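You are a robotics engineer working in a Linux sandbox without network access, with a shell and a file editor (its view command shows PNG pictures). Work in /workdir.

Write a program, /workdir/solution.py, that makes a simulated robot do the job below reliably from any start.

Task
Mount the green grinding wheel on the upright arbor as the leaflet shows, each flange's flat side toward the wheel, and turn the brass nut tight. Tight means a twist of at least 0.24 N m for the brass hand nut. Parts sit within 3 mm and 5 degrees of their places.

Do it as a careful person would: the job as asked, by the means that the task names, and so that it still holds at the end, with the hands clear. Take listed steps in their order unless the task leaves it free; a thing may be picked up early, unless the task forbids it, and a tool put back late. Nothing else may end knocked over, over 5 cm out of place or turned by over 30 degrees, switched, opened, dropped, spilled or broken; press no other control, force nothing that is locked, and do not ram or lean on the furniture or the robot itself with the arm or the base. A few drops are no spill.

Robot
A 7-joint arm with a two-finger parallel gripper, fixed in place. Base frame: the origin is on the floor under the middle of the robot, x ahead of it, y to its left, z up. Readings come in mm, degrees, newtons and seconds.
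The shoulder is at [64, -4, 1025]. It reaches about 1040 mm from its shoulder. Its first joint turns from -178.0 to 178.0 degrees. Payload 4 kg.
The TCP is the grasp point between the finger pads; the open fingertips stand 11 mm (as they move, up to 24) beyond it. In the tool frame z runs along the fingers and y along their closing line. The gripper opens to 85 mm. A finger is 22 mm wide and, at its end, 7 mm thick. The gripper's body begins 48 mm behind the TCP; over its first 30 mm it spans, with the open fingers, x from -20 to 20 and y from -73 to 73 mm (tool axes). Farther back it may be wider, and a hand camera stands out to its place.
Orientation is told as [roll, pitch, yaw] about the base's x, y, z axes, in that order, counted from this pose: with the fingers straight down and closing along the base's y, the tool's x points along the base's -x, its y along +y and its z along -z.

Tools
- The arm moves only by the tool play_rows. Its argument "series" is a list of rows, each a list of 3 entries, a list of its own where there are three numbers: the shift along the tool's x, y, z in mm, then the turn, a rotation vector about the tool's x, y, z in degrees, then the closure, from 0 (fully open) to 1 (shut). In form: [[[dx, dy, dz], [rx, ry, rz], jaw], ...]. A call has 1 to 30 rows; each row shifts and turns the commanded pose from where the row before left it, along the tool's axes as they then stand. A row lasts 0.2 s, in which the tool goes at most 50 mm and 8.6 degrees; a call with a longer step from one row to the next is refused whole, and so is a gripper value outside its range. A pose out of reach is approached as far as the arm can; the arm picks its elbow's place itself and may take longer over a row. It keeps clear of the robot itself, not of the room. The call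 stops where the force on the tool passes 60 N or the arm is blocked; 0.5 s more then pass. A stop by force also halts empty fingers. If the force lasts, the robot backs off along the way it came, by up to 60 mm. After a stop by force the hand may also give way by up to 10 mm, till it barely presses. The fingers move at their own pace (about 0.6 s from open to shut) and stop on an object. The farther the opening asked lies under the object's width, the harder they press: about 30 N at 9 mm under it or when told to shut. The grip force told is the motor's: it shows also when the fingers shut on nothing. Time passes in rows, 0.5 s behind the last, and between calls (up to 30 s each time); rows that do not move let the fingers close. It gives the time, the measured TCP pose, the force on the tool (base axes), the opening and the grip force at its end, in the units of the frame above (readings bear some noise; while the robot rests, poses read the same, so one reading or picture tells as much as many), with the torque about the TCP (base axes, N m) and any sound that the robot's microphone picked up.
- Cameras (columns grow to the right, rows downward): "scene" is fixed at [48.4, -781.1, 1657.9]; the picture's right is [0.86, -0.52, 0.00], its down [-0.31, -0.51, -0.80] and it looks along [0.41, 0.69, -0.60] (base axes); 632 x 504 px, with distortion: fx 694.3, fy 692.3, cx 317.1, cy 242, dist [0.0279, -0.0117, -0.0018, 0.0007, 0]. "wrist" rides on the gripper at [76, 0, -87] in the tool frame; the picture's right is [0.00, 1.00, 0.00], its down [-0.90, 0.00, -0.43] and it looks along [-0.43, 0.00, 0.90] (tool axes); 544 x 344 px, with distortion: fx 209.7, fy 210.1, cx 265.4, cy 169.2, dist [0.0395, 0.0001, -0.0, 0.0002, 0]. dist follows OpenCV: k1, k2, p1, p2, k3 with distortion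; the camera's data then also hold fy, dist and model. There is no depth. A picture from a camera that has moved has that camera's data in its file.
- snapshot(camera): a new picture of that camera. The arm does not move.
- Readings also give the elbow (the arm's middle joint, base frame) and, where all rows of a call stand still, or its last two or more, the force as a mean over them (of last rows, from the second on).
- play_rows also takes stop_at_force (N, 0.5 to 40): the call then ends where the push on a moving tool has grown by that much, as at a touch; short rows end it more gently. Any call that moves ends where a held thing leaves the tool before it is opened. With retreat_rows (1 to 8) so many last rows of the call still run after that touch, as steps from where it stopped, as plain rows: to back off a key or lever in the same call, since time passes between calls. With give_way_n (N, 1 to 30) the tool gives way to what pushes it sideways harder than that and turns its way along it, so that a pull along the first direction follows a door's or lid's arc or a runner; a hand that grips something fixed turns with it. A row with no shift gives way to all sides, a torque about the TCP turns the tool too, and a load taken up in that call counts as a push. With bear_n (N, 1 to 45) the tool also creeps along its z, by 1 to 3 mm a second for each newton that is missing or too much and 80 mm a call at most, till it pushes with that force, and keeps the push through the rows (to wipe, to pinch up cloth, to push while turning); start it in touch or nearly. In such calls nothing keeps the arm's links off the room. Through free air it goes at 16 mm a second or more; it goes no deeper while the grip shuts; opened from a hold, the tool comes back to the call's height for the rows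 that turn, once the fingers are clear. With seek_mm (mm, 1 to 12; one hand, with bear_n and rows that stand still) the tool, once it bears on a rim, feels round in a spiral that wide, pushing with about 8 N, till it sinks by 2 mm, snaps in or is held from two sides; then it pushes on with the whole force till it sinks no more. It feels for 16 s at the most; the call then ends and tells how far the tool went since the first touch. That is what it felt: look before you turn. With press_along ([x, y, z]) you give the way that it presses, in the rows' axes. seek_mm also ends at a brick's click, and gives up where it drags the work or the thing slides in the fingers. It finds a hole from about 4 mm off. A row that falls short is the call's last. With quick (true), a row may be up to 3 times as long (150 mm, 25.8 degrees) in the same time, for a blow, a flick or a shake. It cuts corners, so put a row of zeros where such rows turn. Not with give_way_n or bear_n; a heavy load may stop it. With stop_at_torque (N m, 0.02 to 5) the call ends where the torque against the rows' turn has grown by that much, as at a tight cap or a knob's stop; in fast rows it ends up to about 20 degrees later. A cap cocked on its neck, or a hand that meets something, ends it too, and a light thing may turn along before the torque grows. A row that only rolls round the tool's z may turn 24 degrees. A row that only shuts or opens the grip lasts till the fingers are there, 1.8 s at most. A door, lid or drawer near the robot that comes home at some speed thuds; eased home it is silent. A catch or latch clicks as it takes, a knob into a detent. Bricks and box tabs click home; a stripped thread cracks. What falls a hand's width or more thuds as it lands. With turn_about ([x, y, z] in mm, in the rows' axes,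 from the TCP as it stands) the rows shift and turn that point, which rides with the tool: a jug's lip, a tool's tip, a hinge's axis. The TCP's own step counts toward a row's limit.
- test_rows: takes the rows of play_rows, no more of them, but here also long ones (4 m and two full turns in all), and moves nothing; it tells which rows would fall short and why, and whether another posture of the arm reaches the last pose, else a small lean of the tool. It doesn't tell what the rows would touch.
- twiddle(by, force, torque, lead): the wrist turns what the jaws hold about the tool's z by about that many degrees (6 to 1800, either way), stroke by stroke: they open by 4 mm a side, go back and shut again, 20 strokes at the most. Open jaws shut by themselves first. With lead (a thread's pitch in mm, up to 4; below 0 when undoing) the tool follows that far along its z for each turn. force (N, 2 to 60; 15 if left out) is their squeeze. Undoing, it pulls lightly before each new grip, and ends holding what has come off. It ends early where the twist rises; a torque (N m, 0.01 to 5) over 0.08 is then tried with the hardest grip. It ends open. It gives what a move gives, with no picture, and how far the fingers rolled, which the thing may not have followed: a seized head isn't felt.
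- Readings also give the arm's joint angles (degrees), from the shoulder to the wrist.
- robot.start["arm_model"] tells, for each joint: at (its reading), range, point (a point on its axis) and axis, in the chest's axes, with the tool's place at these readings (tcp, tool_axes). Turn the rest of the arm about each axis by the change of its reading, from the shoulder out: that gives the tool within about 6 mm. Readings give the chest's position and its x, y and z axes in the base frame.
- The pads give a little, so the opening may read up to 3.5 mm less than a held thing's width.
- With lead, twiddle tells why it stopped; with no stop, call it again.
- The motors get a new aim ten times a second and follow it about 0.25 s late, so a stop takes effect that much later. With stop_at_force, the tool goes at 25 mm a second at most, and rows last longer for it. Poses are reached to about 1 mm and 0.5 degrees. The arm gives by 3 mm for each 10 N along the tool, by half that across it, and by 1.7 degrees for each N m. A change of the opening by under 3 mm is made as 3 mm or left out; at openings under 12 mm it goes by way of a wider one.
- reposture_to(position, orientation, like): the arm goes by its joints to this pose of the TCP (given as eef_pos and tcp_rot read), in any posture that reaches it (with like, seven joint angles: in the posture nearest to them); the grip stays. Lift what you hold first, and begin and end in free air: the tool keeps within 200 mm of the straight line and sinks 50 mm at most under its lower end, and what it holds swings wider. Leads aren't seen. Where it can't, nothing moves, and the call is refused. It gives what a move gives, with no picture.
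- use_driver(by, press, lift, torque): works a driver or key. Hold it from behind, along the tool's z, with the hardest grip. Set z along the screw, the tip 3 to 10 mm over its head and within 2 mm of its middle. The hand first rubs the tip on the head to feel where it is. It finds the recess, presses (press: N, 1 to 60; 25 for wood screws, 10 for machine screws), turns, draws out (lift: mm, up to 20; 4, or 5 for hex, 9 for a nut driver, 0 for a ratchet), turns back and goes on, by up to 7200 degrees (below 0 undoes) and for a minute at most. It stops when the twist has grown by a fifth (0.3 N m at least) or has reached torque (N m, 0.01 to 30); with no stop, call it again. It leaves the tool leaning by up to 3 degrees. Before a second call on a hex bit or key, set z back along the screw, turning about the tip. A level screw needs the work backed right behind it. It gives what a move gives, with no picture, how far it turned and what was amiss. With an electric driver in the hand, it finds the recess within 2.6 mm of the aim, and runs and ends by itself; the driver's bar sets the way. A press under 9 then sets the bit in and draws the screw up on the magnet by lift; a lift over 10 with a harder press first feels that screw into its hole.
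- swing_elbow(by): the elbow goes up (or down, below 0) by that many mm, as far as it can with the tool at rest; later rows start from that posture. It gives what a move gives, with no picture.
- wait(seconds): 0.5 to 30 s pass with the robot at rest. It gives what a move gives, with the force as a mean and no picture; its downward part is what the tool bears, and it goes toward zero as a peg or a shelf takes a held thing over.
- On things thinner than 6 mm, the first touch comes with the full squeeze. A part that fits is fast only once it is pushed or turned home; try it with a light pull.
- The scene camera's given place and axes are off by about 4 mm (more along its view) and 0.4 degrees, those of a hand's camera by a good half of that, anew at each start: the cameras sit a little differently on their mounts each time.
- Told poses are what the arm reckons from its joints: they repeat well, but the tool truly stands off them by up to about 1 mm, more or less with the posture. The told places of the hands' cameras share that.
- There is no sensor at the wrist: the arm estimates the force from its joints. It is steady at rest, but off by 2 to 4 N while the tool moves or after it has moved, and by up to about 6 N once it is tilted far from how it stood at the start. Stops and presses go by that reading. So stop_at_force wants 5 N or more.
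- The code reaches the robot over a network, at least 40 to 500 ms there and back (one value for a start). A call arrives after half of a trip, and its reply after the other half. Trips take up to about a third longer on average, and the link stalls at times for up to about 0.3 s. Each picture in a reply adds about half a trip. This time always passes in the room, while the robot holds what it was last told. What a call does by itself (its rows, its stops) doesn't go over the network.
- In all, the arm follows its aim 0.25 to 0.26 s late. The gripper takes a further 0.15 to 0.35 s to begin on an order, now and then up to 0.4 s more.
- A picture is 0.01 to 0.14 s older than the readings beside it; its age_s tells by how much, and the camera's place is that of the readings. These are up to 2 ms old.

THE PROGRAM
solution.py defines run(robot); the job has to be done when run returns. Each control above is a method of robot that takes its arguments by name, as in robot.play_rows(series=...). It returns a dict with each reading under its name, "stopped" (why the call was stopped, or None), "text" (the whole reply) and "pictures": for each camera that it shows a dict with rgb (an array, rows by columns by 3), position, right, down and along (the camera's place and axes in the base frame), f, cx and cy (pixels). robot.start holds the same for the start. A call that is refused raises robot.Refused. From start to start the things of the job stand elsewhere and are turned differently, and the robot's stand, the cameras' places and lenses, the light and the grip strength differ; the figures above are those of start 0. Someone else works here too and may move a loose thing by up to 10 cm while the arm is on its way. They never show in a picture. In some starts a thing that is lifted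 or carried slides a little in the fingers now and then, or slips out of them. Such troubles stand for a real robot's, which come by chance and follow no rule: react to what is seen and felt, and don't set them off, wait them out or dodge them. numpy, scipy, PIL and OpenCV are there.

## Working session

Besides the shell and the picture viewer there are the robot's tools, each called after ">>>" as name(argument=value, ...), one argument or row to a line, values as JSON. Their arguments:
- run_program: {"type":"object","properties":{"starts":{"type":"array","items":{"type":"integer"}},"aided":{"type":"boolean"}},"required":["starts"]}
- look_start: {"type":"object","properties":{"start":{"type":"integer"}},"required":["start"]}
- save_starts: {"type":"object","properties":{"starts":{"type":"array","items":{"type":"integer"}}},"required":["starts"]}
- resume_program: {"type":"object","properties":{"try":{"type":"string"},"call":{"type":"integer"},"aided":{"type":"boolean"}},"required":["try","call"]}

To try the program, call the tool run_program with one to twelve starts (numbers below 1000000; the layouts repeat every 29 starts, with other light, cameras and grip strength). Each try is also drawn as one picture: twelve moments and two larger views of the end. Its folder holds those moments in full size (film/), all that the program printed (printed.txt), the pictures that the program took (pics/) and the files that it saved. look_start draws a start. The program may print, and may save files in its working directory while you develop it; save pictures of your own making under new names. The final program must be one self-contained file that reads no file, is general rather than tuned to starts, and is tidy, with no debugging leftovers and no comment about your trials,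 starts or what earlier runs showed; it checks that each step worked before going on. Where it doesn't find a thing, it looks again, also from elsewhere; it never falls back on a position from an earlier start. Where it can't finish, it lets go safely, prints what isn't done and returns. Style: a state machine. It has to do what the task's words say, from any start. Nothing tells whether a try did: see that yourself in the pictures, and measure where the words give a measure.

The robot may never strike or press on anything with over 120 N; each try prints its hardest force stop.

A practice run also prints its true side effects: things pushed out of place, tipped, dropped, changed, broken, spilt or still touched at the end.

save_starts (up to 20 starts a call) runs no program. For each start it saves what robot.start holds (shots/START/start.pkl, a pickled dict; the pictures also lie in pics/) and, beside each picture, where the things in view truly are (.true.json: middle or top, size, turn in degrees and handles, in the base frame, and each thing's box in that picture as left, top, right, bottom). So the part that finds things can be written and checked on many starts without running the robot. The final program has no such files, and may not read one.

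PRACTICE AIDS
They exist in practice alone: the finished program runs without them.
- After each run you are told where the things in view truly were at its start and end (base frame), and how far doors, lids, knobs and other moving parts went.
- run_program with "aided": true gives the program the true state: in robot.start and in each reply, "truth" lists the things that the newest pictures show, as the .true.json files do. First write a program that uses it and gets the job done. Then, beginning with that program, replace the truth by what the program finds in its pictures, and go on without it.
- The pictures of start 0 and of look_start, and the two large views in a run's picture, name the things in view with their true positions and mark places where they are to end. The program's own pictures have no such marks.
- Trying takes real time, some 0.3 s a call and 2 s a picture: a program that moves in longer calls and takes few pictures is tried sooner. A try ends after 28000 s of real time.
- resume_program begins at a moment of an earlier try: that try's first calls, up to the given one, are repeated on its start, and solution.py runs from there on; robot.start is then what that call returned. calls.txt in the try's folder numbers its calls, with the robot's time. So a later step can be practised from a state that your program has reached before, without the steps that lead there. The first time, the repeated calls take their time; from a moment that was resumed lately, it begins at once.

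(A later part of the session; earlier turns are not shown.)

```bash
cd /workdir; cat src/00_head.py src/05_parts.py src/10_geometry.py src/20_view.py
```

```text
import itertools
import math
from dataclasses import dataclass, replace
from typing import NamedTuple

import cv2
import numpy as np
from scipy import ndimage
from scipy.spatial.transform import Rotation

# ---------------------------------------------------------------- the kit, in mm


@dataclass(frozen=True, eq=False)
class Kind:
    name: str
    radius: float
    height: float
    hole: tuple            # circles that show in pictures, as (radius, height): the hole's upper edge,
    rim: tuple             # the side's upper edge
    heel: tuple            # and the side's lower edge
    tint: tuple            # see tint_of, against the grey of the bench
    seats: tuple = (0.0,)  # heights over the bench at which it may lie

    @property
    def opening(self):
        """How far the fingers open to pass round it."""
        return 2 * self.radius + 12

    def half_height(self, axis):
        """How far it reaches under its middle when its axis has this direction."""
        return self.radius * math.hypot(axis[0], axis[1]) + self.height / 2 * abs(axis[2])


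LOWER_FLANGE = Kind("lower flange", 25.0, 13.0, (6.4, 12.3), (24.85, 13.0), (24.8, 4.4), (0.01, 0.01))
UPPER_FLANGE = Kind("upper flange", 25.0, 13.0, (6.4, 12.1), (24.9, 8.8), (24.8, 0.0), (0.01, 0.01))
BLOTTER = Kind("blotter", 27.0, 0.8, (6.8, 0.9), (26.95, 0.7), (27.0, 0.0), (0.9, -0.12), (18.0,))
BUSH = Kind("bush", 15.5, 18.8, (6.4, 18.5), (15.35, 18.2), (15.35, 0.8), (-0.38, 0.5))
WHEEL = Kind("wheel", 50.0, 20.0, (16.0, 20.0), (50.0, 20.0), (50.0, 0.0), (-0.17, -0.13), (30.0,))
NUT = Kind("nut", 17.3, 17.0, (6.35, 16.8), (16.85, 17.0), (17.45, 4.6), (0.25, -0.75))
FLANGES = (LOWER_FLANGE, UPPER_FLANGE)
OTHER_WAY_UP = {LOWER_FLANGE: UPPER_FLANGE, UPPER_FLANGE: LOWER_FLANGE}
LEAFLET_ORDER = (LOWER_FLANGE, BLOTTER, BUSH, WHEEL, BLOTTER, UPPER_FLANGE, NUT)
KINDS = FLANGES + (BLOTTER, BUSH, WHEEL, NUT)

BASE_TINT, TRAY_TINT = (-0.24, 0.21), (0.85, -0.75)
BASE_HALF, BASE_TOP, TRAY_HEIGHT = 55.0, 10.0, 30.0
SHOULDER, ARBOR_TIP, SHAFT_RADIUS = 50.0, 116.5, 5.85

THREAD_PITCH, THREAD_TRAVEL = 1.75, 10.5
# ---------------------------------------------------------------- geometry

UP = np.array([0.0, 0.0, 1.0])
FINGERS_DOWN = np.diag([-1.0, 1.0, -1.0])
CAMERA = np.array([76.0, 0.0, -87.0])
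HAND_BOXES = (((-30, 30), (-42, 42), (-90, -64)),       # palm
              ((-40, 40), (-42, 42), (-150, -90)),      # gripper body
              ((60, 100), (-24, 24), (-120, -80)),      # hand camera
              ((-65, -40), (-25, 25), (-150, -95)),     # box behind the gripper
              ((40, 85), (-46, 46), (-185, -145)))      # vision module


def turn(rotvec):
    """Rotation matrix of a rotation vector in degrees."""
    return cv2.Rodrigues(np.radians(np.asarray(rotvec, float)))[0]


def turn_between(a, b):
    """Rotation vector in degrees, in the axes a, that takes the axes a to b."""
    return Rotation.from_matrix(a.T @ b).as_rotvec(degrees=True)


def axes_of(rpy):
    return Rotation.from_euler("xyz", rpy, degrees=True).as_matrix() @ FINGERS_DOWN


def rpy_of(axes):
    return Rotation.from_matrix(axes @ FINGERS_DOWN).as_euler("xyz", degrees=True)


def upright(yaw, lean=0.0):
    """Tool axes with the fingers down, leaning about their closing line."""
    return axes_of([0, 0, yaw]) @ turn([0, lean, 0])


def yaw_of(axes):
    return math.degrees(math.atan2(-axes[0, 1], axes[1, 1]))


def lean_of(axes):
    return math.degrees(math.asin(axes[2, 0]))


def sideways(heading, dip, side):
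    """Tool axes for a pinch from the side: the fingers point along the heading,
    dip below the level and close vertically; side is +1 with the tool's y up."""
    return axes_of([0, 0, heading - 90 * side]) @ turn([-side * (90 - dip), 0, 0])


def level(heading):
    return np.array([math.cos(math.radians(heading)), math.sin(math.radians(heading)), 0.0])


def at(xy, z):
    return np.array([xy[0], xy[1], z], float)


def apart(a, b):
    """Distance in plan."""
    return math.hypot(a[0] - b[0], a[1] - b[1])


def wrap(angle):
    return (angle + 180.0) % 360.0 - 180.0


def knuckle_angle(width):
    return math.acos((width / 2 - 5.7) / 57.5) - math.atan2(44, 37)


def tip_reach(width):
    """How far the fingertips stand beyond the TCP at this opening."""
    a = knuckle_angle(width)
    return 37 * math.sin(a) + 44 * math.cos(a) - 33


def hand_blocks(width):
    """The hand as convex blocks, each given by its corners in the tool's axes."""
    a, tip, pad = knuckle_angle(width), tip_reach(width), width / 2
    knuckle = (30.6 + 31.5 * math.cos(a) + 3.8 * math.sin(a),
               31.5 * math.sin(a) - 3.8 * math.cos(a) - 83.5)
    outlines = [
        (11, [(pad, tip), (pad + 7.5, tip), (pad + 15, tip - 38), (pad, tip - 38)]),
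        (14, [(pad, tip - 38), (pad + 15, tip - 36), (pad + 31, tip - 47), (pad + 31, tip - 56),
              (pad, tip - 52)]),
        (14, [(pad + 31, tip - 47), (knuckle[0] + 6, knuckle[1] + 2),
              (knuckle[0] + 4, knuckle[1] - 6), (30, -92), (pad + 18, tip - 52)]),
        (20, [(pad + 2, tip - 42), (pad + 11, tip - 39), (pad + 14, tip - 47), (20, -82), (8, -76)]),
    ]
    blocks = [np.array([(x, s * y, z) for y, z in outline for x in (-half, half)])
              for half, outline in outlines for s in (-1, 1)]
    return blocks + [np.array(list(itertools.product(*box)), float) for box in HAND_BOXES]


def hand_points(width):
    """Points all over the hand and the wrist, in the tool's axes."""
    share = np.linspace(0, 1, 10)[:, None, None]
    points = [ring(UP * z, 47 if z > -265 else 62, count=20)[0] for z in range(-360, -150, 15)]
    for block in hand_blocks(width):
        a, b = np.triu_indices(len(block), 1)
        points.append((block[a] * share + block[b] * (1 - share)).reshape(-1, 3))
    for (x0, x1), (y0, y1), (_, z) in HAND_BOXES:
        points.append(np.mgrid[x0:x1:8, y0:y1:8, z:z + 1].reshape(3, -1).T)
    return np.unique(np.round(np.vstack(points), 1), axis=0)


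class Solid(NamedTuple):
    """An upright cylinder; with half sizes, a block whose corners are rounded by the radius."""
    middle: np.ndarray
    radius: float
    foot: float
    top: float
    half: tuple = (0.0, 0.0)
    heading: float = 0.0

    def gap(self, points):
        """Least distance of the points; below zero where one lies inside."""
        local = (points - self.middle) @ np.stack([level(self.heading), level(self.heading + 90)], 1)
        side = np.linalg.norm(np.maximum(np.abs(local) - self.half, 0), axis=1) - self.radius
        over = np.maximum(points[:, 2] - self.top, self.foot - points[:, 2])
        return np.where((side > 0) & (over > 0), np.hypot(side, over), np.maximum(side, over)).min()
# ---------------------------------------------------------------- pictures


def tint_of(rgb):
    """Log ratios red/green and blue/green, which shadows hardly change."""
    log = np.log(rgb + 4.0)
    return np.stack([log[..., 0] - log[..., 1], log[..., 2] - log[..., 1]], -1)


class View:
    """A picture with its camera; it maps points of the base frame to pixels."""

    def __init__(self, picture, mount=None, hand=None):
        self.rgb = cv2.GaussianBlur(picture["rgb"].astype(np.float32), (0, 0), 0.6)
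        self.told_place = np.array(picture["position"], float)
        self.told_axes = np.array([picture[k] for k in ("right", "down", "along")], float).T
        self.focal = np.array([picture["f"], picture.get("fy", picture["f"])])
        self.middle = np.array([picture["cx"], picture["cy"]])
        self.dist = picture.get("dist", np.zeros(5))
        self.remount(np.zeros(6) if mount is None else mount)
        self.clear = np.zeros(self.rgb.shape[:2], np.uint8)
        self.clear[3:-3, 3:-3] = 1
        if hand is not None:
            self.blank_hand(*hand)

    def remount(self, mount):
        """Apply the camera's mounting error: a shift and a turn in its own axes."""
        self.place = self.told_place + self.told_axes @ mount[:3]
        self.axes = self.told_axes @ turn(mount[3:])

    def blank_hand(self, place, axes, width):
        palm = np.array(list(itertools.product((-30, 30), (-30, 30), (-64,))), float)
        for block in hand_blocks(width)[:8] + [palm]:
            corners = np.round(self.pixels(block @ axes.T + place)).astype(np.int32)
            cv2.fillConvexPoly(self.clear, cv2.convexHull(corners), 0)
        self.clear = cv2.erode(self.clear, np.ones((3, 3), np.uint8))

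    def pixels(self, points):
        local = (points - self.place) @ self.axes
        depth = np.maximum(local[..., 2], 1e-3)
        x, y = local[..., 0] / depth, local[..., 1] / depth
        k1, k2, p1, p2, k3 = self.dist
        r2 = np.minimum(x * x + y * y, 3.0)
        bulge = 1 + r2 * (k1 + r2 * (k2 + r2 * k3))
        u = x * bulge + 2 * p1 * x * y + p2 * (r2 + 2 * x * x)
        v = y * bulge + p1 * (r2 + 2 * y * y) + 2 * p2 * x * y
        return np.clip(np.stack([u, v], -1) * self.focal + self.middle, -9000, 9000)

    def colours(self, pixels):
        grid = pixels.reshape(len(pixels), -1, 2).astype(np.float32)
        rgb = cv2.remap(self.rgb, grid[..., 0], grid[..., 1], cv2.INTER_CUBIC)
        return np.maximum(rgb, 0).reshape(pixels.shape[:-1] + (3,))

    def plan(self, middle, half, step=1.0):
        """The level plane round middle as seen from above: points, colours and what is in sight."""
        x, y = np.mgrid[-half[0]:half[0]:step, -half[1]:half[1]:step]
        points = middle + np.stack([x, y, 0 * x], -1)
        pixels = self.pixels(points)
        return points, self.colours(pixels), self.shows(pixels)

    def shows(self, pixels):
        rows, columns = self.clear.shape
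        index = np.clip(np.round(pixels).astype(int), 0, [columns - 1, rows - 1])
        return self.clear[index[..., 1], index[..., 0]] > 0

    def edges(self, points, tangents, reach):
        """The colour edge next to each point of an outline: its pixel, normal and strength."""
        here = self.pixels(points)
        along = self.pixels(points + 0.1 * tangents) - here
        along /= np.linalg.norm(along, axis=1, keepdims=True) + 1e-9
        normal = along[:, ::-1] * [1, -1]
        steps = np.arange(-reach - 1, reach + 1.01, 0.25)
        line = here[:, None] + steps[None, :, None] * normal[:, None]
        profile = sum(self.colours(line + k * along[:, None]) for k in (-0.8, 0, 0.8)) / 3
        slope = np.linalg.norm(profile[:, 6:] - profile[:, :-6], axis=2)
        peak = (slope[:, 1:-1] >= slope[:, :-2]) & (slope[:, 1:-1] > slope[:, 2:])
        merit = slope[:, 1:-1] * peak / (1 + (steps[4:-4] / reach) ** 2)
        best, row = merit.argmax(1), np.arange(len(points))
        a, b, c = (slope[row, best + k] for k in range(3))
        offset = steps[4:-4][best] + 0.125 * np.clip((c - a) / np.maximum(2 * b - a - c, 1e-6), -1, 1)
        found = here + offset[:, None] * normal
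        contrast = b / (np.linalg.norm(profile.mean(1), axis=1) + 40)
        return found, normal, contrast * (merit.max(1) > 0) * self.shows(found)


def hidden(eye, points, posts):
    """Which points lie behind any of these upright cylinders."""
    behind = np.zeros(len(points), bool)
    ray = eye - points
    flat = np.maximum((ray[:, :2] ** 2).sum(1), 1e-9)
    rise = np.where(np.abs(ray[:, 2]) < 1e-6, 1e-6, ray[:, 2])
    for post in posts:
        ends = np.sort([(post.foot - points[:, 2]) / rise, (post.top - points[:, 2]) / rise], 0)
        first, last = np.maximum(ends[0], 0), np.minimum(ends[1], 1)
        to_middle = post.middle[:2] - points[:, :2]
        nearest = np.clip((to_middle * ray[:, :2]).sum(1) / flat, first, last)
        miss = np.linalg.norm(to_middle - nearest[:, None] * ray[:, :2], axis=1)
        behind |= (first < last) & (miss < post.radius)
    return behind


def frame_about(axis):
    """Two unit vectors square to an axis."""
    u = np.array([axis[2], 0.0, -axis[0]]) / math.hypot(axis[0], axis[2])
    v = np.array([axis[1] * u[2], axis[2] * u[0] - axis[0] * u[2], -axis[1] * u[0]])
    return u, v


def ring(middle, radius, axis=UP, count=72):
    """Points and tangents of a circle."""
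    u, v = frame_about(axis)
    angle = np.arange(count)[:, None] * (2 * np.pi / count)
    cos, sin = np.cos(angle), np.sin(angle)
    return middle + radius * (cos * u + sin * v), cos * v - sin * u


def flanks(view, middle, radius, low, high, axis=UP, count=12):
    """Points and tangents of the two lines that bound a cylinder's side in a view."""
    u, v = frame_about(axis)
    a, b = (view.place - middle) @ u, (view.place - middle) @ v
    opening = math.acos(min(radius / max(math.hypot(a, b), 1e-6), 0.99))
    rise = (low + (high - low) * np.arange(count)[:, None] / (count - 1)) * axis
    lines = [middle + radius * (math.cos(angle) * u + math.sin(angle) * v) + rise
             for angle in (math.atan2(b, a) - opening, math.atan2(b, a) + opening)]
    return np.vstack(lines), np.tile(axis, (2 * count, 1))


def fit_outline(views, outline, guess, spread, reaches=(4, 2, 1.5), posts=()):
    """Adjust a model's parameters until its outline lies on the edges in the views.

    outline(parameters, view) gives curves as (points, tangents, which of them can be seen);
    posts may hide more; spread is how far each parameter may lie from the guess.
    Returns the parameters and the share of the outline in sight that an edge bears out.
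    """
    def curves(value, view):
        return [np.concatenate(column) for column in zip(*outline(value, view))]

    guess, spread = np.array(guess, float), np.array(spread, float)
    value, share = guess, 0.0
    for reach in reaches:
        matches, in_sight = [], 0
        for view in views:
            points, tangents, seen = curves(value, view)
            seen = seen & ~hidden(view.place, points, posts) & view.shows(view.pixels(points))
            found, normal, contrast = view.edges(points, tangents, reach)
            use = seen & (contrast > 0.03)
            in_sight += seen.sum()
            if use.any():
                matches.append((view, use, found[use], normal[use]))
        if sum(len(match[2]) for match in matches) < 16:
            return value, 0.0

        def misses(trial):
            return np.concatenate([((view.pixels(curves(trial, view)[0][use]) - found) * normal).sum(1)
                                   for view, use, found, normal in matches])

        miss = misses(value)
        slopes = np.stack([misses(value + step) - miss for step in np.diag(spread * 1e-3)], 1) * 1e3
        for _ in range(4):
            weight = 1 / ((reach / 5) ** 2 + miss ** 2)
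            step = np.linalg.solve(slopes.T @ (slopes * weight[:, None]) + np.eye(len(value)),
                                   slopes.T @ (weight * miss) + (value - guess) / spread)
            value, miss = value - spread * step, miss - slopes @ step
        share = np.exp(-(miss / 0.8) ** 2).sum() / in_sight
    return value, share
```

```bash
cd /workdir; cat src/30_find.py src/40_arm.py
```

```text
# ---------------------------------------------------------------- finding things


@dataclass(eq=False)
class Part:
    kind: Kind
    foot: np.ndarray       # middle of the underside
    axis: np.ndarray
    quality: float = 1.0
    views: tuple = ()      # those that agree on it

    def middle(self):
        return self.foot + self.axis * self.kind.height / 2

    def other_way_up(self):
        """The same body, told from its other face."""
        return replace(self, kind=OTHER_WAY_UP.get(self.kind, self.kind), axis=-self.axis,
                       foot=self.foot + self.axis * self.kind.height)

    def tilt(self):
        return math.degrees(math.acos(np.clip(self.axis[2], -1, 1)))

    def solid(self, margin=0.0):
        return Solid(self.foot, self.kind.radius + margin, self.foot[2], self.foot[2] + self.kind.height)


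def has_tint(tint, wanted):
    """Whether tints, taken against the bench's grey, match the wanted one."""
    wanted = np.array(wanted)
    size = np.linalg.norm(wanted)
    if size < 0.05:
        return np.linalg.norm(tint - wanted, axis=-1) < 0.11
    along = tint @ wanted / size
    across = np.abs(tint @ (wanted[::-1] * [1, -1])) / size
    return (along > 0.45 * size) & (along < 1.9 * size) & (across < 0.3 * along + 0.03)


def bench_grey(rgb, shown):
    """The tint of the bare bench in a plan, which is the camera's colour cast."""
    tint = tint_of(rgb)
    pale = shown & (rgb.min(-1) > 0.6 * np.percentile(rgb.min(-1)[shown], 80))
    return np.median(tint[pale], 0)


def spot_arbor(view, middle, half):
    """Where the arbor's square blue base shows best in a view, or None."""
    points, rgb, shown = view.plan(at(middle, middle[2] + BASE_TOP), half, 2.0)
    if shown.sum() < 2000:
        return None
    blue = (has_tint(tint_of(rgb) - bench_grey(rgb, shown), BASE_TINT) & shown).astype(np.float32)
    score = 2 * cv2.blur(blue, (55, 55)) - cv2.blur(blue, (71, 71))
    best = np.unravel_index(score.argmax(), score.shape)
    return at(points[best], middle[2]) if score[best] > 0.5 else None


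def arbor_outline(view, foot, heading, bare=True):
    """The outline of the base and the shaft and, while nothing is mounted, of the column."""
    def curve(points, tangents, *posts):
        return points, tangents, ~hidden(view.place, points, posts)

    def post(radius, low, high):
        return Solid(foot, radius, foot[2] + low, foot[2] + high)

    shaft = post(SHAFT_RADIUS + 2, 0, ARBOR_TIP + 2)
    span = np.linspace(-BASE_HALF + 4, BASE_HALF - 4, 30)[:, None]
    edges, tangents = [], []
    for k in range(4):
        out, along = level(heading + 90 * k), level(heading + 90 * k + 90)
        faces_camera = (view.place - foot) @ out > BASE_HALF
        edges.append(foot + BASE_HALF * out + span * along + UP * (0 if faces_camera else BASE_TOP))
        tangents.append(np.tile(along, (len(span), 1)))
    curves = [curve(np.vstack(edges), np.vstack(tangents), post(20, 0, SHOULDER), shaft),
              curve(*flanks(view, foot, SHAFT_RADIUS, 60, 92)),
              curve(*ring(foot + UP * ARBOR_TIP, 5, count=20))]
    if bare:
        curves += [curve(*ring(foot + UP * SHOULDER, 13, count=40), shaft),
                   curve(*ring(foot + UP * 38, 18, count=40), post(14.5, 40, 51), shaft)]
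    return curves


def part_outline(view, kind, foot, axis=UP, swell=0.0):
    """The edges of a part that can show: its hole, its rim and what faces the camera of its side.
    Blur makes a part look a little larger or smaller than it is, by swell."""
    if (view.place - foot) @ axis < -5:
        kind, foot, axis = OTHER_WAY_UP.get(kind, kind), foot + axis * kind.height, -axis
    from_above = bool((view.place - foot) @ axis > kind.height + 5)
    thicker = 0.0 if from_above else swell

    def circle(radius, height, count, always):
        middle = foot + axis * height
        points, tangents = ring(middle, radius, axis, count)
        return points, tangents, always | (((view.place - points) * (points - middle)).sum(1) > 0)

    count = int(2.4 * kind.radius) + 20
    hole = circle(*kind.hole, 60 if kind in FLANGES else 36, True)
    curves = [(*hole[:2], hole[2] & from_above),
              circle(kind.rim[0] + swell, kind.rim[1] + thicker, count, from_above)]
    if kind.height > 2:
        count, side_on = int(kind.rim[1] - kind.heel[1]), not from_above or abs(axis[2]) < 0.5
        curves += [circle(kind.heel[0] + swell, kind.heel[1] - thicker, len(curves[1][0]), False),
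                   (*flanks(view, foot, kind.radius + swell, kind.heel[1] + 2, kind.rim[1] - 2, axis, count),
                    np.full(2 * count, side_on))]
    return curves


def roundness(rgb, shown, radii, step):
    """For each radius, how well edges run round every point of a plan at that distance."""
    log = cv2.GaussianBlur(np.log(rgb + 12.0), (0, 0), 1.0)
    gx, gy = (np.gradient(log, step, axis=k) for k in (0, 1))
    power = (gx * gx + gy * gy).sum(-1) + 3 * 0.012 ** 2
    cos2 = (gx * gx - gy * gy).sum(-1) / power * shown
    sin2 = 2 * (gx * gy).sum(-1) / power * shown
    scores = []
    for radius in radii:
        n = int((radius + 4) / step)
        x, y = np.mgrid[-n:n + 1, -n:n + 1] * step
        band = np.exp(-0.5 * ((np.hypot(x, y) - radius) / 1.2) ** 2)
        band /= band.sum()
        angle = 2 * np.arctan2(y, x)
        scores.append(cv2.filter2D(cos2, -1, band * np.cos(angle))
                      + cv2.filter2D(sin2, -1, band * np.sin(angle)))
    return scores


def peaks_of(score, least, most):
    """Indices of the highest peaks of a map."""
    peaks = np.argwhere((score == ndimage.maximum_filter(score, 25)) & (score > least))
    return sorted(map(tuple, peaks), key=lambda peak: -score[peak])[:most]


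def spot_parts(view, kind, grey, middle, half, most=3):
    """Likely places of the underside's middle for a part lying level at middle's height."""
    top = (kind.hole[1] + kind.rim[1]) / 2
    points, rgb, shown = view.plan(middle + UP * top, np.add(half, kind.radius + 4))
    outer, inner = roundness(rgb, shown, (kind.rim[0], kind.hole[0]), 1.0)
    n = int(kind.radius)
    distance = np.hypot(*np.mgrid[-n:n + 1, -n:n + 1])
    face = ((distance > kind.hole[0] + 2) & (distance < kind.radius - 2)).astype(float)
    coloured = (has_tint(tint_of(rgb) - grey, kind.tint) & shown & (rgb.max(-1) > 18)).astype(float)
    cover = cv2.filter2D(coloured, -1, face / face.sum())
    inner = ndimage.maximum_filter(inner, 3)
    score = np.sqrt(np.maximum(outer, 0) * np.maximum(inner, 0)) * np.clip(cover * 2 - 0.5, 0, 1)
    return [points[peak] - UP * top for peak in peaks_of(score, 0.22, most)]


def fit_part(views, kind, foot, posts=(), rise=0.5, reaches=(3, 2, 1.5), axis=UP):
    """Refine the place of a part; its height may be off by about rise."""
    foot, quality = fit_outline(views, lambda foot, view: part_outline(view, kind, foot, axis),
                                foot, (5, 5, rise), reaches, posts)
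    return Part(kind, foot, axis, quality, tuple(views))


def sight_part(views, kind, foot, posts):
    """Fit a part in each view by itself, since views from afar disagree by some millimetres."""
    fits = sorted((fit_part([view], kind, foot, posts, 0.1) for view in views), key=lambda part: -part.quality)
    best = fits[0]
    agreeing = [part for part in fits if part.quality > 0.5 and apart(part.foot, best.foot) < 7]
    if len(agreeing) < 2:
        return replace(best, quality=best.quality * (1 if len(views) == 1 else 0.75))
    return Part(kind, np.mean([part.foot for part in agreeing], 0), UP,
                (best.quality + agreeing[1].quality) / 2, tuple(part.views[0] for part in agreeing))


def shading(view, foot, posts):
    """How unevenly a flange's top is lit: a dome has a highlight, a flat side has none."""
    points = np.vstack([ring(foot + UP * 12, radius, count=24)[0] for radius in (10, 14, 18, 21)])
    pixels = view.pixels(points)
    light = view.colours(pixels).mean(-1)[view.shows(pixels) & ~hidden(view.place, points, posts)]
    if len(light) < 70:
        return math.inf
    return np.subtract(*np.percentile(light, [95, 5])) / (np.median(light) + 1)


def fit_flange(views, foot, posts):
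    flat_up, dome_up = (sight_part(views, kind, foot, posts) for kind in FLANGES)
    uneven = min(min(shading(view, flat_up.foot, posts) for view in flat_up.views + dome_up.views), 0.6)
    return dome_up if uneven - 0.3 + 2 * (dome_up.quality - flat_up.quality) > 0 else flat_up


def scan(views, grey, middle, half, posts, least=0.55):
    """The parts that lie round middle, the surest first."""
    fits = []
    for kind in KINDS[1:]:
        seeds = []
        for view, seat in itertools.product(views, kind.seats):
            for seed in spot_parts(view, kind, grey, middle + UP * seat, half):
                if all(np.linalg.norm(seed - other) > 6 for other in seeds):
                    seeds.append(seed)
        fits += [fit_flange(views, seed, posts) if kind in FLANGES else sight_part(views, kind, seed, posts)
                 for seed in seeds]
    parts = []
    for part in sorted(fits, key=lambda part: -part.quality):
        if part.quality > least and all(apart(part.foot, other.foot) > 25 for other in parts):
            parts.append(part)
    return parts


def spot_tray(views, grey, middle, half):
    """The orange tray as a solid; its ground plan looks orange at the heights of both its foot and its rim."""
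    tray = False
    for view in views:
        orange = True
        for height in (0, TRAY_HEIGHT):
            points, rgb, shown = view.plan(middle + UP * height, half, 3.0)
            orange = orange & has_tint(tint_of(rgb) - grey, TRAY_TINT) & shown
        tray = tray | orange
    labels, count = ndimage.label(ndimage.binary_opening(tray, iterations=2))
    sizes = np.bincount(labels.ravel())[1:]
    if count == 0 or sizes.max() < 800:
        return []
    centre, size, heading = cv2.minAreaRect(points[labels == sizes.argmax() + 1][:, :2].astype(np.float32))
    return [Solid(at(centre, middle[2]), 4, middle[2], middle[2] + TRAY_HEIGHT + 2, tuple(np.divide(size, 2)), heading)]


def calibrate(views, parallel, guess):
    """The hand camera's mounting error, the arbor's foot and its base's heading.

    The camera's turn and the arbor's place come from the parallel views, in which the hand is
    turned as for mounting; the camera's shift shows only where the hand is turned otherwise."""
    def outline(value, view):
        view.remount(value[:6])
        return arbor_outline(view, value[6:9], value[9])

    value, share = [0] * 6 + [*guess, 0], 0.0
    for these, shift, twist, reaches in ((views, 3, 0.4, (8, 5, 3, 2)), (parallel, 0.01, 0.4, (2, 1.5)),
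                                         (views, 3, 0.002, (2, 1.5)), (parallel, 0.01, 0.4, (2, 1.5))):
        value, share = fit_outline(these, outline, value, [shift] * 3 + [twist] * 3 + [10, 10, 10, 3], reaches)
        note('calib', value, share)  #D
    for view in views:
        view.remount(value[:6])
    return value[:6], value[6:9], value[9], share


def fit_arbor(view, foot, heading, posts, bare):
    """Refine the arbor's place, which the arm's errors shift a little with its posture."""
    found, share = fit_outline([view], lambda foot, view: arbor_outline(view, foot, heading, bare),
                               foot, (1.5, 1.5, 0.7), (3, 2, 1.5), posts)
    note('arbor', found - foot, share)  #D
    return found if share > 0.5 else foot


def shows_colour(view, part, grey, posts=()):
    """Whether the view has the part's colour where its top or, from the side, its rim should be."""
    kind = part.kind
    if (view.place - part.foot) @ part.axis > kind.height + 15:
        points = ring(part.foot + part.axis * kind.rim[1], 0.3 * kind.hole[0] + 0.7 * kind.radius, part.axis)[0]
    else:
        points = ring(part.middle(), 0.6 * kind.radius, part.axis)[0]
    pixels = view.pixels(points)
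    seen = view.shows(pixels) & ~hidden(view.place, points, posts)
    if seen.sum() < 10:
        return False
    tint = np.median(tint_of(view.colours(pixels[seen])), 0) - grey
    note('tint', kind.name, tint)  #D
    return np.linalg.norm(tint) < 0.3 if kind in FLANGES else bool(has_tint(tint, kind.tint))


def fit_held(view, part, axes, posts=()):
    """Where a part sits between the pads; it may have slid or tipped from where it was."""
    kind = part.kind

    def pose(value):
        axis = turn(axes[:, 0 if kind is WHEEL else 1] * value[3]) @ part.axis
        return part.middle() + axes @ value[:3] - axis * kind.height / 2, axis

    def fit(guess, spread, reaches):
        return fit_outline([view], lambda value, view: part_outline(view, kind, *pose(value), value[4]),
                           guess, spread, reaches, posts)

    if kind is WHEEL:
        in_place = fit([0, 0, 0, 0, -0.35], [2, 2, 2, 0.6, 0.15], (5, 3, 2, 1.5))
    else:
        in_place = fit(np.zeros(5), [1, 1, 0.4, 0.6, 0.12], (3, 2, 1.5))
    guesses = [(x, 0, z, tip, in_place[0][4]) for x, z, tip in (
        (0, 0, 0), (0, 4, 0), (0, 8, 0), (0, -4, 0), (5, 0, 0), (-5, 0, 0), (0, 2, 14), (0, 2, -14))]
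    slid = max((fit(guess, [2, 1, 4, 6, 0.12], (6, 4, 2, 1.5)) for guess in guesses), key=lambda found: found[1])
    note('held', kind.name, in_place, slid)  #D
    value, share = slid if slid[1] > in_place[1] + 0.1 else in_place
    return Part(kind, *pose(value), share)
# ---------------------------------------------------------------- the arm

SHOULDER_JOINT = np.array([60.0, 0.0, 1025.0])
UPPER_ARM, FOREARM, HAND_LENGTH = 421.0, 314.0, 310.0
EASY_SPAN = 717.0          # from the shoulder to the wrist


def bearing(place):
    """Direction of a place as seen from the shoulder."""
    return math.degrees(math.atan2(place[1] - SHOULDER_JOINT[1], place[0] - SHOULDER_JOINT[0]))


def within_reach(place, axes):
    """The place or, if the arm would be stretched there, the nearest one toward the robot."""
    x, y, z = place - HAND_LENGTH * axes[:, 2] - SHOULDER_JOINT
    excess = math.hypot(x, y) - math.sqrt(EASY_SPAN ** 2 - z ** 2)
    return place - max(excess, 0.0) * level(math.degrees(math.atan2(y, x)))


def is_within_reach(place, axes):
    return apart(place, within_reach(place, axes)) == 0


def posture(place, axes):
    """Joint angles with the elbow up for a pose, or None where that is out of easy reach."""
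    wrist = place - HAND_LENGTH * axes[:, 2]
    span = np.linalg.norm(wrist - SHOULDER_JOINT)
    if not 275 < span < 725:
        return None
    lift = math.acos((span ** 2 + UPPER_ARM ** 2 - FOREARM ** 2) / (2 * span * UPPER_ARM))
    shoulder = math.degrees(math.acos((wrist - SHOULDER_JOINT)[2] / span) - lift)
    elbow = math.degrees(math.acos((span ** 2 - UPPER_ARM ** 2 - FOREARM ** 2) / (2 * UPPER_ARM * FOREARM)))
    hand = (turn(UP * bearing(wrist)) @ turn([0, shoulder + elbow, 0])).T @ axes
    sign = 1 if axes[2, 2] < -0.7 else -1
    twist = -math.degrees(math.atan2(sign * hand[1, 2], sign * hand[0, 2]))
    bend = sign * math.degrees(math.acos(np.clip(hand[2, 2], -1, 1)))
    roll = wrap(180 - math.degrees(math.atan2(sign * hand[2, 1], -sign * hand[2, 0])))
    return [bearing(wrist), shoulder, 0.0, elbow, twist, bend, roll] if abs(bend) < 112 else None


class Arm:
    """The robot's controls in terms of poses in the base frame."""

    def __init__(self, robot):
        self.robot = robot
        self.mount = np.zeros(6)
        self.jaw = 0.0
        self.read(robot.start)

    def read(self, reply, aim=None):
        """Take over the readings of a reply; tells whether the call ran to its end.

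        aim holds the commanded axes, along which the next rows count."""
        self.reply = reply
        self.place = np.array(reply["eef_pos"], float)
        self.axes = axes_of(reply["tcp_rot"])
        self.width, self.grip_force = reply["grip_width"], reply["grip_force"]
        self.force = np.array(reply["force"], float)
        kept = aim is not None and not reply["stopped"] and np.linalg.norm(turn_between(aim, self.axes)) < 1.2
        self.aim = aim if kept else self.axes
        return not reply["stopped"]

    def look(self):
        picture = self.robot.snapshot(camera="wrist")["pictures"]["wrist"]
        return View(picture, self.mount, (self.place, self.axes, self.width))

    def rows(self, poses, step=45.0, swing=8.0):
        """The rows that lead through the poses, and the axes that each row ends with."""
        rows, aims, place, axes = [], [], self.place, self.aim
        for next_place, next_axes in poses:
            shift, rotvec = next_place - place, turn_between(axes, next_axes)
            count = max(1, math.ceil(max(np.linalg.norm(shift) / step, np.linalg.norm(rotvec) / swing)))
            for _ in range(count):
                rows.append([(axes.T @ shift / count).tolist(), (rotvec / count).tolist(), self.jaw])
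                axes = axes @ turn(rotvec / count)
                aims.append(axes)
            place = next_place
        return rows, aims

    def follow(self, poses, step=45.0, swing=8.0, **options):
        """Go through the poses; tells whether nothing stopped the tool."""
        rows, aims = self.rows(poses, step, swing)
        return all(self.read(self.robot.play_rows(series=rows[k:k + 30], **options), aims[k:k + 30][-1])
                   for k in range(0, len(rows), 30))

    def shift(self, by, step=30.0, **options):
        return self.follow([(self.place + by, self.aim)], step, **options)

    def rise(self, height, step=30.0):
        goal = within_reach(at(self.place, height), self.aim)
        return height - self.place[2] < 3 or self.follow([(goal, self.aim)], step)

    def is_at(self, place, axes):
        return np.linalg.norm(self.place - place) < 6 and np.linalg.norm(turn_between(self.axes, axes)) < 2

    def point(self, local):
        return self.place + self.axes @ local

    def steer(self, local, goal):
        """Lower a point that rides with the tool to the goal. The joints stick a little, so the
        sideways error is worked off in steps that all keep on downward."""
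        for share in (0.4, 0.4, 0.5, 1.0):
            error = goal - self.point(local)
            if apart(error, (0, 0)) < 0.3:
                error[:2] = 0
            elif apart(error, (0, 0)) < 1:
                error[:2] *= 0.6
            if not self.shift(error * [1, 1, share], 10.0):
                return False
        return True

    def press_down(self, height, force, step):
        """Go down to a height or until something bears the tool. A stop takes the sideways
        strain off what rubs, so it tries again as long as that gets it further."""
        for _ in range(4):
            before = self.place[2]
            if self.shift(UP * (height - 4 - before), step, stop_at_force=force) or not (
                    height + 2.5 < self.place[2] < before - 1):
                break

    def glide(self, place, yaw, lean=0.0, step=45.0):
        """Go as near as is easy to an upright pose, turning the way that suits the wrist's range."""
        def in_range(angle, where):
            return bearing(where) + (angle - bearing(where)) % 360.0

        first, last = in_range(yaw_of(self.axes), self.place), in_range(yaw, place)
        leaning = lean_of(self.axes)
        count, poses = int(abs(last - first) // (40 if lean else 120)) + 1, []
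        for share in np.arange(1, count + 1) / count:
            axes = upright(first + (last - first) * share, leaning + (lean - leaning) * share)
            poses.append((within_reach(self.place + (place - self.place) * share, axes), axes))
        return self.follow(poses, step) and self.is_at(*poses[-1])

    def reposture(self, place, axes):
        """Go to a pose by the joints, into the posture with the elbow up."""
        try:
            return self.read(self.robot.reposture_to(
                position=place.tolist(), orientation=rpy_of(axes).tolist(), like=posture(place, axes)), axes)
        except self.robot.Refused:
            return False

    def reaches(self, poses):
        return "every row is in reach" in self.robot.test_rows(series=self.rows(poses, 1e3, 180)[0])["text"]

    def seek(self, along):
        """Feel round for the hole while pressing along a direction of the base frame."""
        self.read(self.robot.play_rows(series=self.still_rows(3), bear_n=8, seek_mm=4,
                                       press_along=(self.aim.T @ along).tolist()))

    def still_rows(self, count):
        return [[[0, 0, 0], [0, 0, 0], self.jaw]] * count

    def set_opening(self, width):
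        """The opening that the fingers take with the next move."""
        self.jaw = float(np.clip(1 - width / 85.0, 0, 1))

    def grip(self, width):
        self.set_opening(width)
        self.read(self.robot.play_rows(series=self.still_rows(2)), self.aim)
```

```bash
cd /workdir; cat src/50_bench.py src/55_wheel.py
```

```text
# ---------------------------------------------------------------- the work place

FINGER_ENDS = {LOWER_FLANGE: 2.5, UPPER_FLANGE: 2.5, BLOTTER: -6.0, BUSH: 5.0, NUT: 4.5}  # over the underside
MOUNT_LEANS, SET_DOWN_LEANS = (-22, 32), (-30, 68)
TOPPLING_TILT = 75.0       # a part that is let go with less tilt falls right side up


def grasp_pose(part, yaw, lean, lift=0.0):
    """The pose for taking a part from above; leaning pads take it nearer to their low corner."""
    kind, axes = part.kind, upright(yaw, lean)
    corner_drop = (11 - abs(lean) / 5) * abs(axes[2, 0])
    height = max(FINGER_ENDS[kind], min(FINGER_ENDS[kind], 1.8) + corner_drop) - 6 * (1 - part.axis[2] ** 2)
    ends = part.middle() + UP * (height - kind.height / 2 + lift) + axes[:, 0] * lean / 5
    return ends - axes[:, 2] * tip_reach(2 * kind.radius), axes


def righting_lean(part, due, axes):
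    """The lean of the hand at which a part, gripped with these axes, is right side up."""
    x, _, z = part.axis @ axes * (1 if part.kind is due else -1)
    period = 360 if due in FLANGES else 180
    return (math.degrees(math.atan2(x, -z)) - 20 + period / 2) % period + 20 - period / 2


class Bench:
    """What is known of the arbor and of the things round it."""

    def __init__(self, arbor, heading, grey):
        self.arbor, self.heading, self.grey = arbor, heading, grey
        self.height = arbor[2]
        self.cruise = self.height + ARBOR_TIP + 50
        self.loose, self.stack, self.stands = [], [], {}

    def seat(self):
        """Height at which the next part comes to rest on the arbor."""
        under = [part for part in self.stack if part.kind is not BUSH]
        return under[-1].foot[2] + under[-1].kind.height if under else self.height + SHOULDER

    def area(self):
        """Middle and half sizes of the area in which parts may lie."""
        return self.arbor + [-25, 0, 0], (225, 385)

    def spindle(self):
        return [Solid(self.arbor, 18, self.height, self.height + SHOULDER),
                Solid(self.arbor, SHAFT_RADIUS, self.height, self.height + ARBOR_TIP)
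                ] + [part.solid() for part in self.stack]

    def posts(self, but=None):
        """The round things that may hide others."""
        return self.spindle() + [part.solid() for part in self.loose if part is not but]

    def solids(self, but=None):
        base = [Solid(self.arbor, 2, self.height, self.height + BASE_TOP, (53, 53), self.heading)]
        base += [Solid(self.arbor + 62 * level(self.heading + corner), 7, self.height, self.height + BASE_TOP + 4)
                 for corner in (45, 135, 225, 315)]
        return self.posts(but) + base + [solid for stand in self.stands.values() for solid in stand]

    def backdrop_gap(self, points):
        """Distance from where the leaflet may lean behind the arbor or a wall may stand beside it."""
        x, y, z = (points - self.arbor).T
        return min((80 + 0.45 * z - x).min(), (380 - y).min())

    def unchanged(self, view, place):
        """Whether all the parts that a view shows round a place were known to lie there."""
        seen = scan([view], self.grey, at(place, self.height), (90, 90), self.spindle(), 0.62)
        return all(any(apart(part.foot, known.foot) < 12 for known in self.loose)
                   for part in seen if apart(part.foot, self.arbor) > 60 and apart(part.foot, place) > 25
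                   and self.is_real(part))

    def is_real(self, part):
        """The leaflet behind the arbor has pictures of the parts, which views do not agree on."""
        return len(part.views) > 1 or part.foot[0] < self.arbor[0] + 50

    def is_seated(self, view, kind):
        """Whether a part of this kind sits on top of what is mounted."""
        seat, shaft = at(self.arbor, self.seat()), [Solid(self.arbor, 8, self.height, self.height + ARBOR_TIP)]
        posts = [] if kind is NUT else shaft
        part = fit_part([view], kind, seat, posts, 2)
        note('seated', part, part.foot - seat)  #D
        return (part.quality > 0.45 and apart(part.foot, seat) < 3 and abs(part.foot[2] - seat[2]) < 3
                and shows_colour(view, part, self.grey, posts))

    def take_stock(self, views):
        """Note the loose parts, the prop and the rest that some of them lie on, and the tray."""
        self.loose = [part for part in scan(views, self.grey, *self.area(), self.spindle())
                      if apart(part.foot, self.arbor) > 20 and self.is_real(part)]
        self.stands["tray"] = spot_tray(views, self.grey, self.area()[0], (230, 520))
        note('stock', self.loose, self.stands["tray"])  #D
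        raised = [part for part in self.loose if part.foot[2] > self.height + 15]
        for wheel in (part for part in raised if part.kind is WHEEL):
            self.stands["prop"] = [Solid(wheel.foot, 30, self.height, wheel.foot[2])]
        pegs = [part.foot for part in raised if part.kind is BLOTTER]
        if len(pegs) == 2:
            along = pegs[1] - pegs[0]
            self.stands["rest"] = [Solid(peg, 20, self.height, peg[2]) for peg in pegs] + [
                Solid(pegs[0] + along / 2, 1, self.height, self.height + 6, (79, 21),
                      math.degrees(math.atan2(along[1], along[0])))]

    def find_fallen(self, before, after, kind):
        """Look among the things that have changed for a part that does not lie as parts usually do."""
        middle, half = self.area()
        posts = [post._replace(radius=post.radius + 4) for post in self.spindle()[1:]]
        usual = [part for part in self.loose if part.kind is kind]
        for place in spot_changes(before, after, middle + UP * 14, half, posts):
            if usual and apart(usual[0].foot, place) > 45:
                continue
            part = find_lying(after, kind, at(place, self.height), self.grey, self.spindle())
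            if part is None:
                continue
            raised = part.middle()[2] - kind.half_height(part.axis) - self.height
            if part.tilt() < 5:
                part.foot, part.axis = part.middle() - UP * kind.height / 2, UP
            if raised < 3.5:
                part.foot[2] = self.height + kind.half_height(part.axis) - part.axis[2] * kind.height / 2
            self.loose = [part] + [other for other in self.loose if apart(other.foot, part.foot) > 22]
            return

    def is_hidden(self, part, eye):
        """The share of a part's rim that other things hide."""
        rim = ring(part.foot + part.axis * part.kind.height, part.kind.radius, part.axis, 12)[0]
        return hidden(eye, rim, self.posts(part)).mean()

    def best_grasp(self, part, due, shunned=()):
        """Yaw and lean of the hand that leave most room and the best view, or None if there is no way.
        The fingers close across the part's axis, and it should take little lean to right the part."""
        hand = hand_points(part.kind.opening)
        solids = [solid for solid in self.solids(part) if 10 < apart(solid.middle, part.foot) < 300]

        def cost(turned, lean):
            yaw = bearing(part.foot) + turned
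            place, axes = grasp_pose(part, yaw, lean)
            if abs(part.axis @ axes[:, 1]) > 0.1 or not is_within_reach(place + UP * (part.kind.height + 12), axes):
                return math.inf
            righting = righting_lean(part, due, axes)
            tilt_left = abs(righting - np.clip(righting, *SET_DOWN_LEANS))
            points = hand @ axes.T + place
            gaps = np.array([solid.gap(points) for solid in solids] + [14])
            return (np.sum(np.maximum(14 - gaps, 0) ** 2) + 1000 * max(0.0, 2 - gaps.min())
                    + 0.03 * max(0.0, 30 - self.backdrop_gap(points)) ** 2
                    + 100 * self.is_hidden(part, place + axes @ CAMERA + UP * 25)
                    + 0.05 * min(abs(turned - 80), abs(turned - 280)) + max(0, abs(turned - 180) - 140)
                    + 2 * abs(lean) + 2 * min(abs(righting), 90) + 3 * min(tilt_left, TOPPLING_TILT)
                    + 400 * (tilt_left > TOPPLING_TILT)
                    + sum(100 for other in shunned if abs(wrap(yaw - other)) < 25))

        total, turned, lean = min((cost(turned, lean), turned, lean) for turned in range(12, 349, 8)
                                  for lean in (0, 3, 6, 10, 15, 20, 25, 30, -5, -10, -20, -30, -40))
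        note('grasp cost', total, turned, lean)  #D
        return (bearing(part.foot) + turned, lean) if total < 3000 else None

    def set_down_poses(self, kind, held, lean):
        """Poses in which the leaning hand sets a held part on a free spot, the roomiest first."""
        hand, solids = hand_points(kind.opening), self.solids()
        middle = held[0] + held[1] * kind.height / 2
        choices = []
        for x, y in itertools.product(range(-160, 1, 32), range(-270, 271, 30)):
            spot = self.arbor + [x, y, 0]
            room = min(solid._replace(foot=0.0).gap(spot[None]) for solid in solids)
            for turned in range(90, 271, 30) if room > kind.radius + 15 else ():
                axes = upright(bearing(spot) + turned, lean)
                height = max(kind.half_height(axes @ held[1]) - axes[2] @ middle, 3 - (hand @ axes[2]).min())
                place = at(spot - axes @ middle, self.height + height)
                if posture(place, axes) and posture(place + UP * 240, axes):
                    points = hand @ axes.T + place
                    cost = (sum(max(0.0, 25 - solid.gap(points)) ** 2 for solid in solids)
                            + 0.1 * max(0.0, 40 - self.backdrop_gap(points)) ** 2
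                            + 0.05 * max(0.0, 110 - room) ** 2 + 0.1 * abs(turned - 180))
                    choices.append((cost, place, axes))
        note('spots', len(choices), min(c[0] for c in choices))  #D
        return [(place, axes) for cost, place, axes in sorted(choices, key=lambda choice: choice[0]) if cost < 600]
# ---------------------------------------------------------------- the pinch from the side

WHEEL_OPENING = 36.0
PINCH_DEPTH = 17.0
PINCH_OFFSET = WHEEL.radius - PINCH_DEPTH + tip_reach(WHEEL.height)


def pinch_poses(foot, heading, side):
    """Poses for taking the wheel off its prop: beside it, round its rim, and with the lower
    finger tipping it up until it lies along the pads."""
    def pose(dip, tip, gap):
        rim = foot + 29 * level(heading) + 79 * (math.sin(math.radians(tip)) * UP
                                                 - math.cos(math.radians(tip)) * level(heading))
        axes = sideways(heading, dip, side)
        return (rim + axes[:, 2] * (PINCH_DEPTH - tip_reach(WHEEL_OPENING))
                + side * axes[:, 1] * (WHEEL_OPENING / 2 - gap)), axes

    place, axes = pose(22, 0, 3.8)
    return [(place - 26 * level(heading), axes), (place, axes), pose(14, 8.2, 0)]


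def carry_pose(foot, heading, side):
    """The pose in which the hand holds the wheel level, its underside's middle at foot."""
    return foot + UP * WHEEL.height / 2 - PINCH_OFFSET * level(heading), sideways(heading, 0, side)


def seat_pose(bench, heading, side, back=0.0):
    return carry_pose(at(bench.arbor, bench.seat()) - back * level(heading), heading, side)


def carry_path(bench, start, first, last, side):
    """Poses from over the prop to over the arbor."""
    height = bench.height + ARBOR_TIP + 20
    start, end = at(start, height), at(bench.arbor, height)
    return [carry_pose(start + (end - start) * share, first + (last - first) * share, side)
            for share in np.linspace(0, 1, 7)]


def plan_pinch(bench, wheel, shunned=()):
    """Choices of (heading for taking, heading for mounting, side), the roomiest first."""
    hand = hand_points(WHEEL_OPENING)
    solids = bench.solids(wheel)
    round_wheel = [solid for solid in solids if apart(solid.middle, wheel.foot) > 10]

    def cost(poses, solids):
        if any(posture(*pose) is None for pose in poses):
            return math.inf
        points = np.vstack([hand @ axes.T + place for place, axes in poses])
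        return (sum(max(0.0, 9 - solid.gap(points)) ** 2 for solid in solids)
                + 0.1 * max(0.0, 25 - bench.backdrop_gap(points)) ** 2)

    choices = []
    headings = range(-100, 101, 5)
    for side in (1, -1):
        taking = {h: cost(pinch_poses(wheel.foot, h, side), round_wheel)
                  + sum(100 for other in shunned if abs(h - other) < 20) for h in headings}
        mounting = {h: cost([seat_pose(bench, h, side, back) for back in (0, 28)], solids)
                    for h in headings}
        choices += [(taking[a] + mounting[b] + 0.02 * (abs(a - b) + abs(b)), a, b, side)
                    for a in headings for b in headings if taking[a] + mounting[b] < math.inf]
    for total, a, b, side in sorted(choices):
        if all(posture(*pose) for pose in carry_path(bench, wheel.foot, a, b, side)):
            note('plan', total, a, b, side)  #D
            yield a, b, side
```

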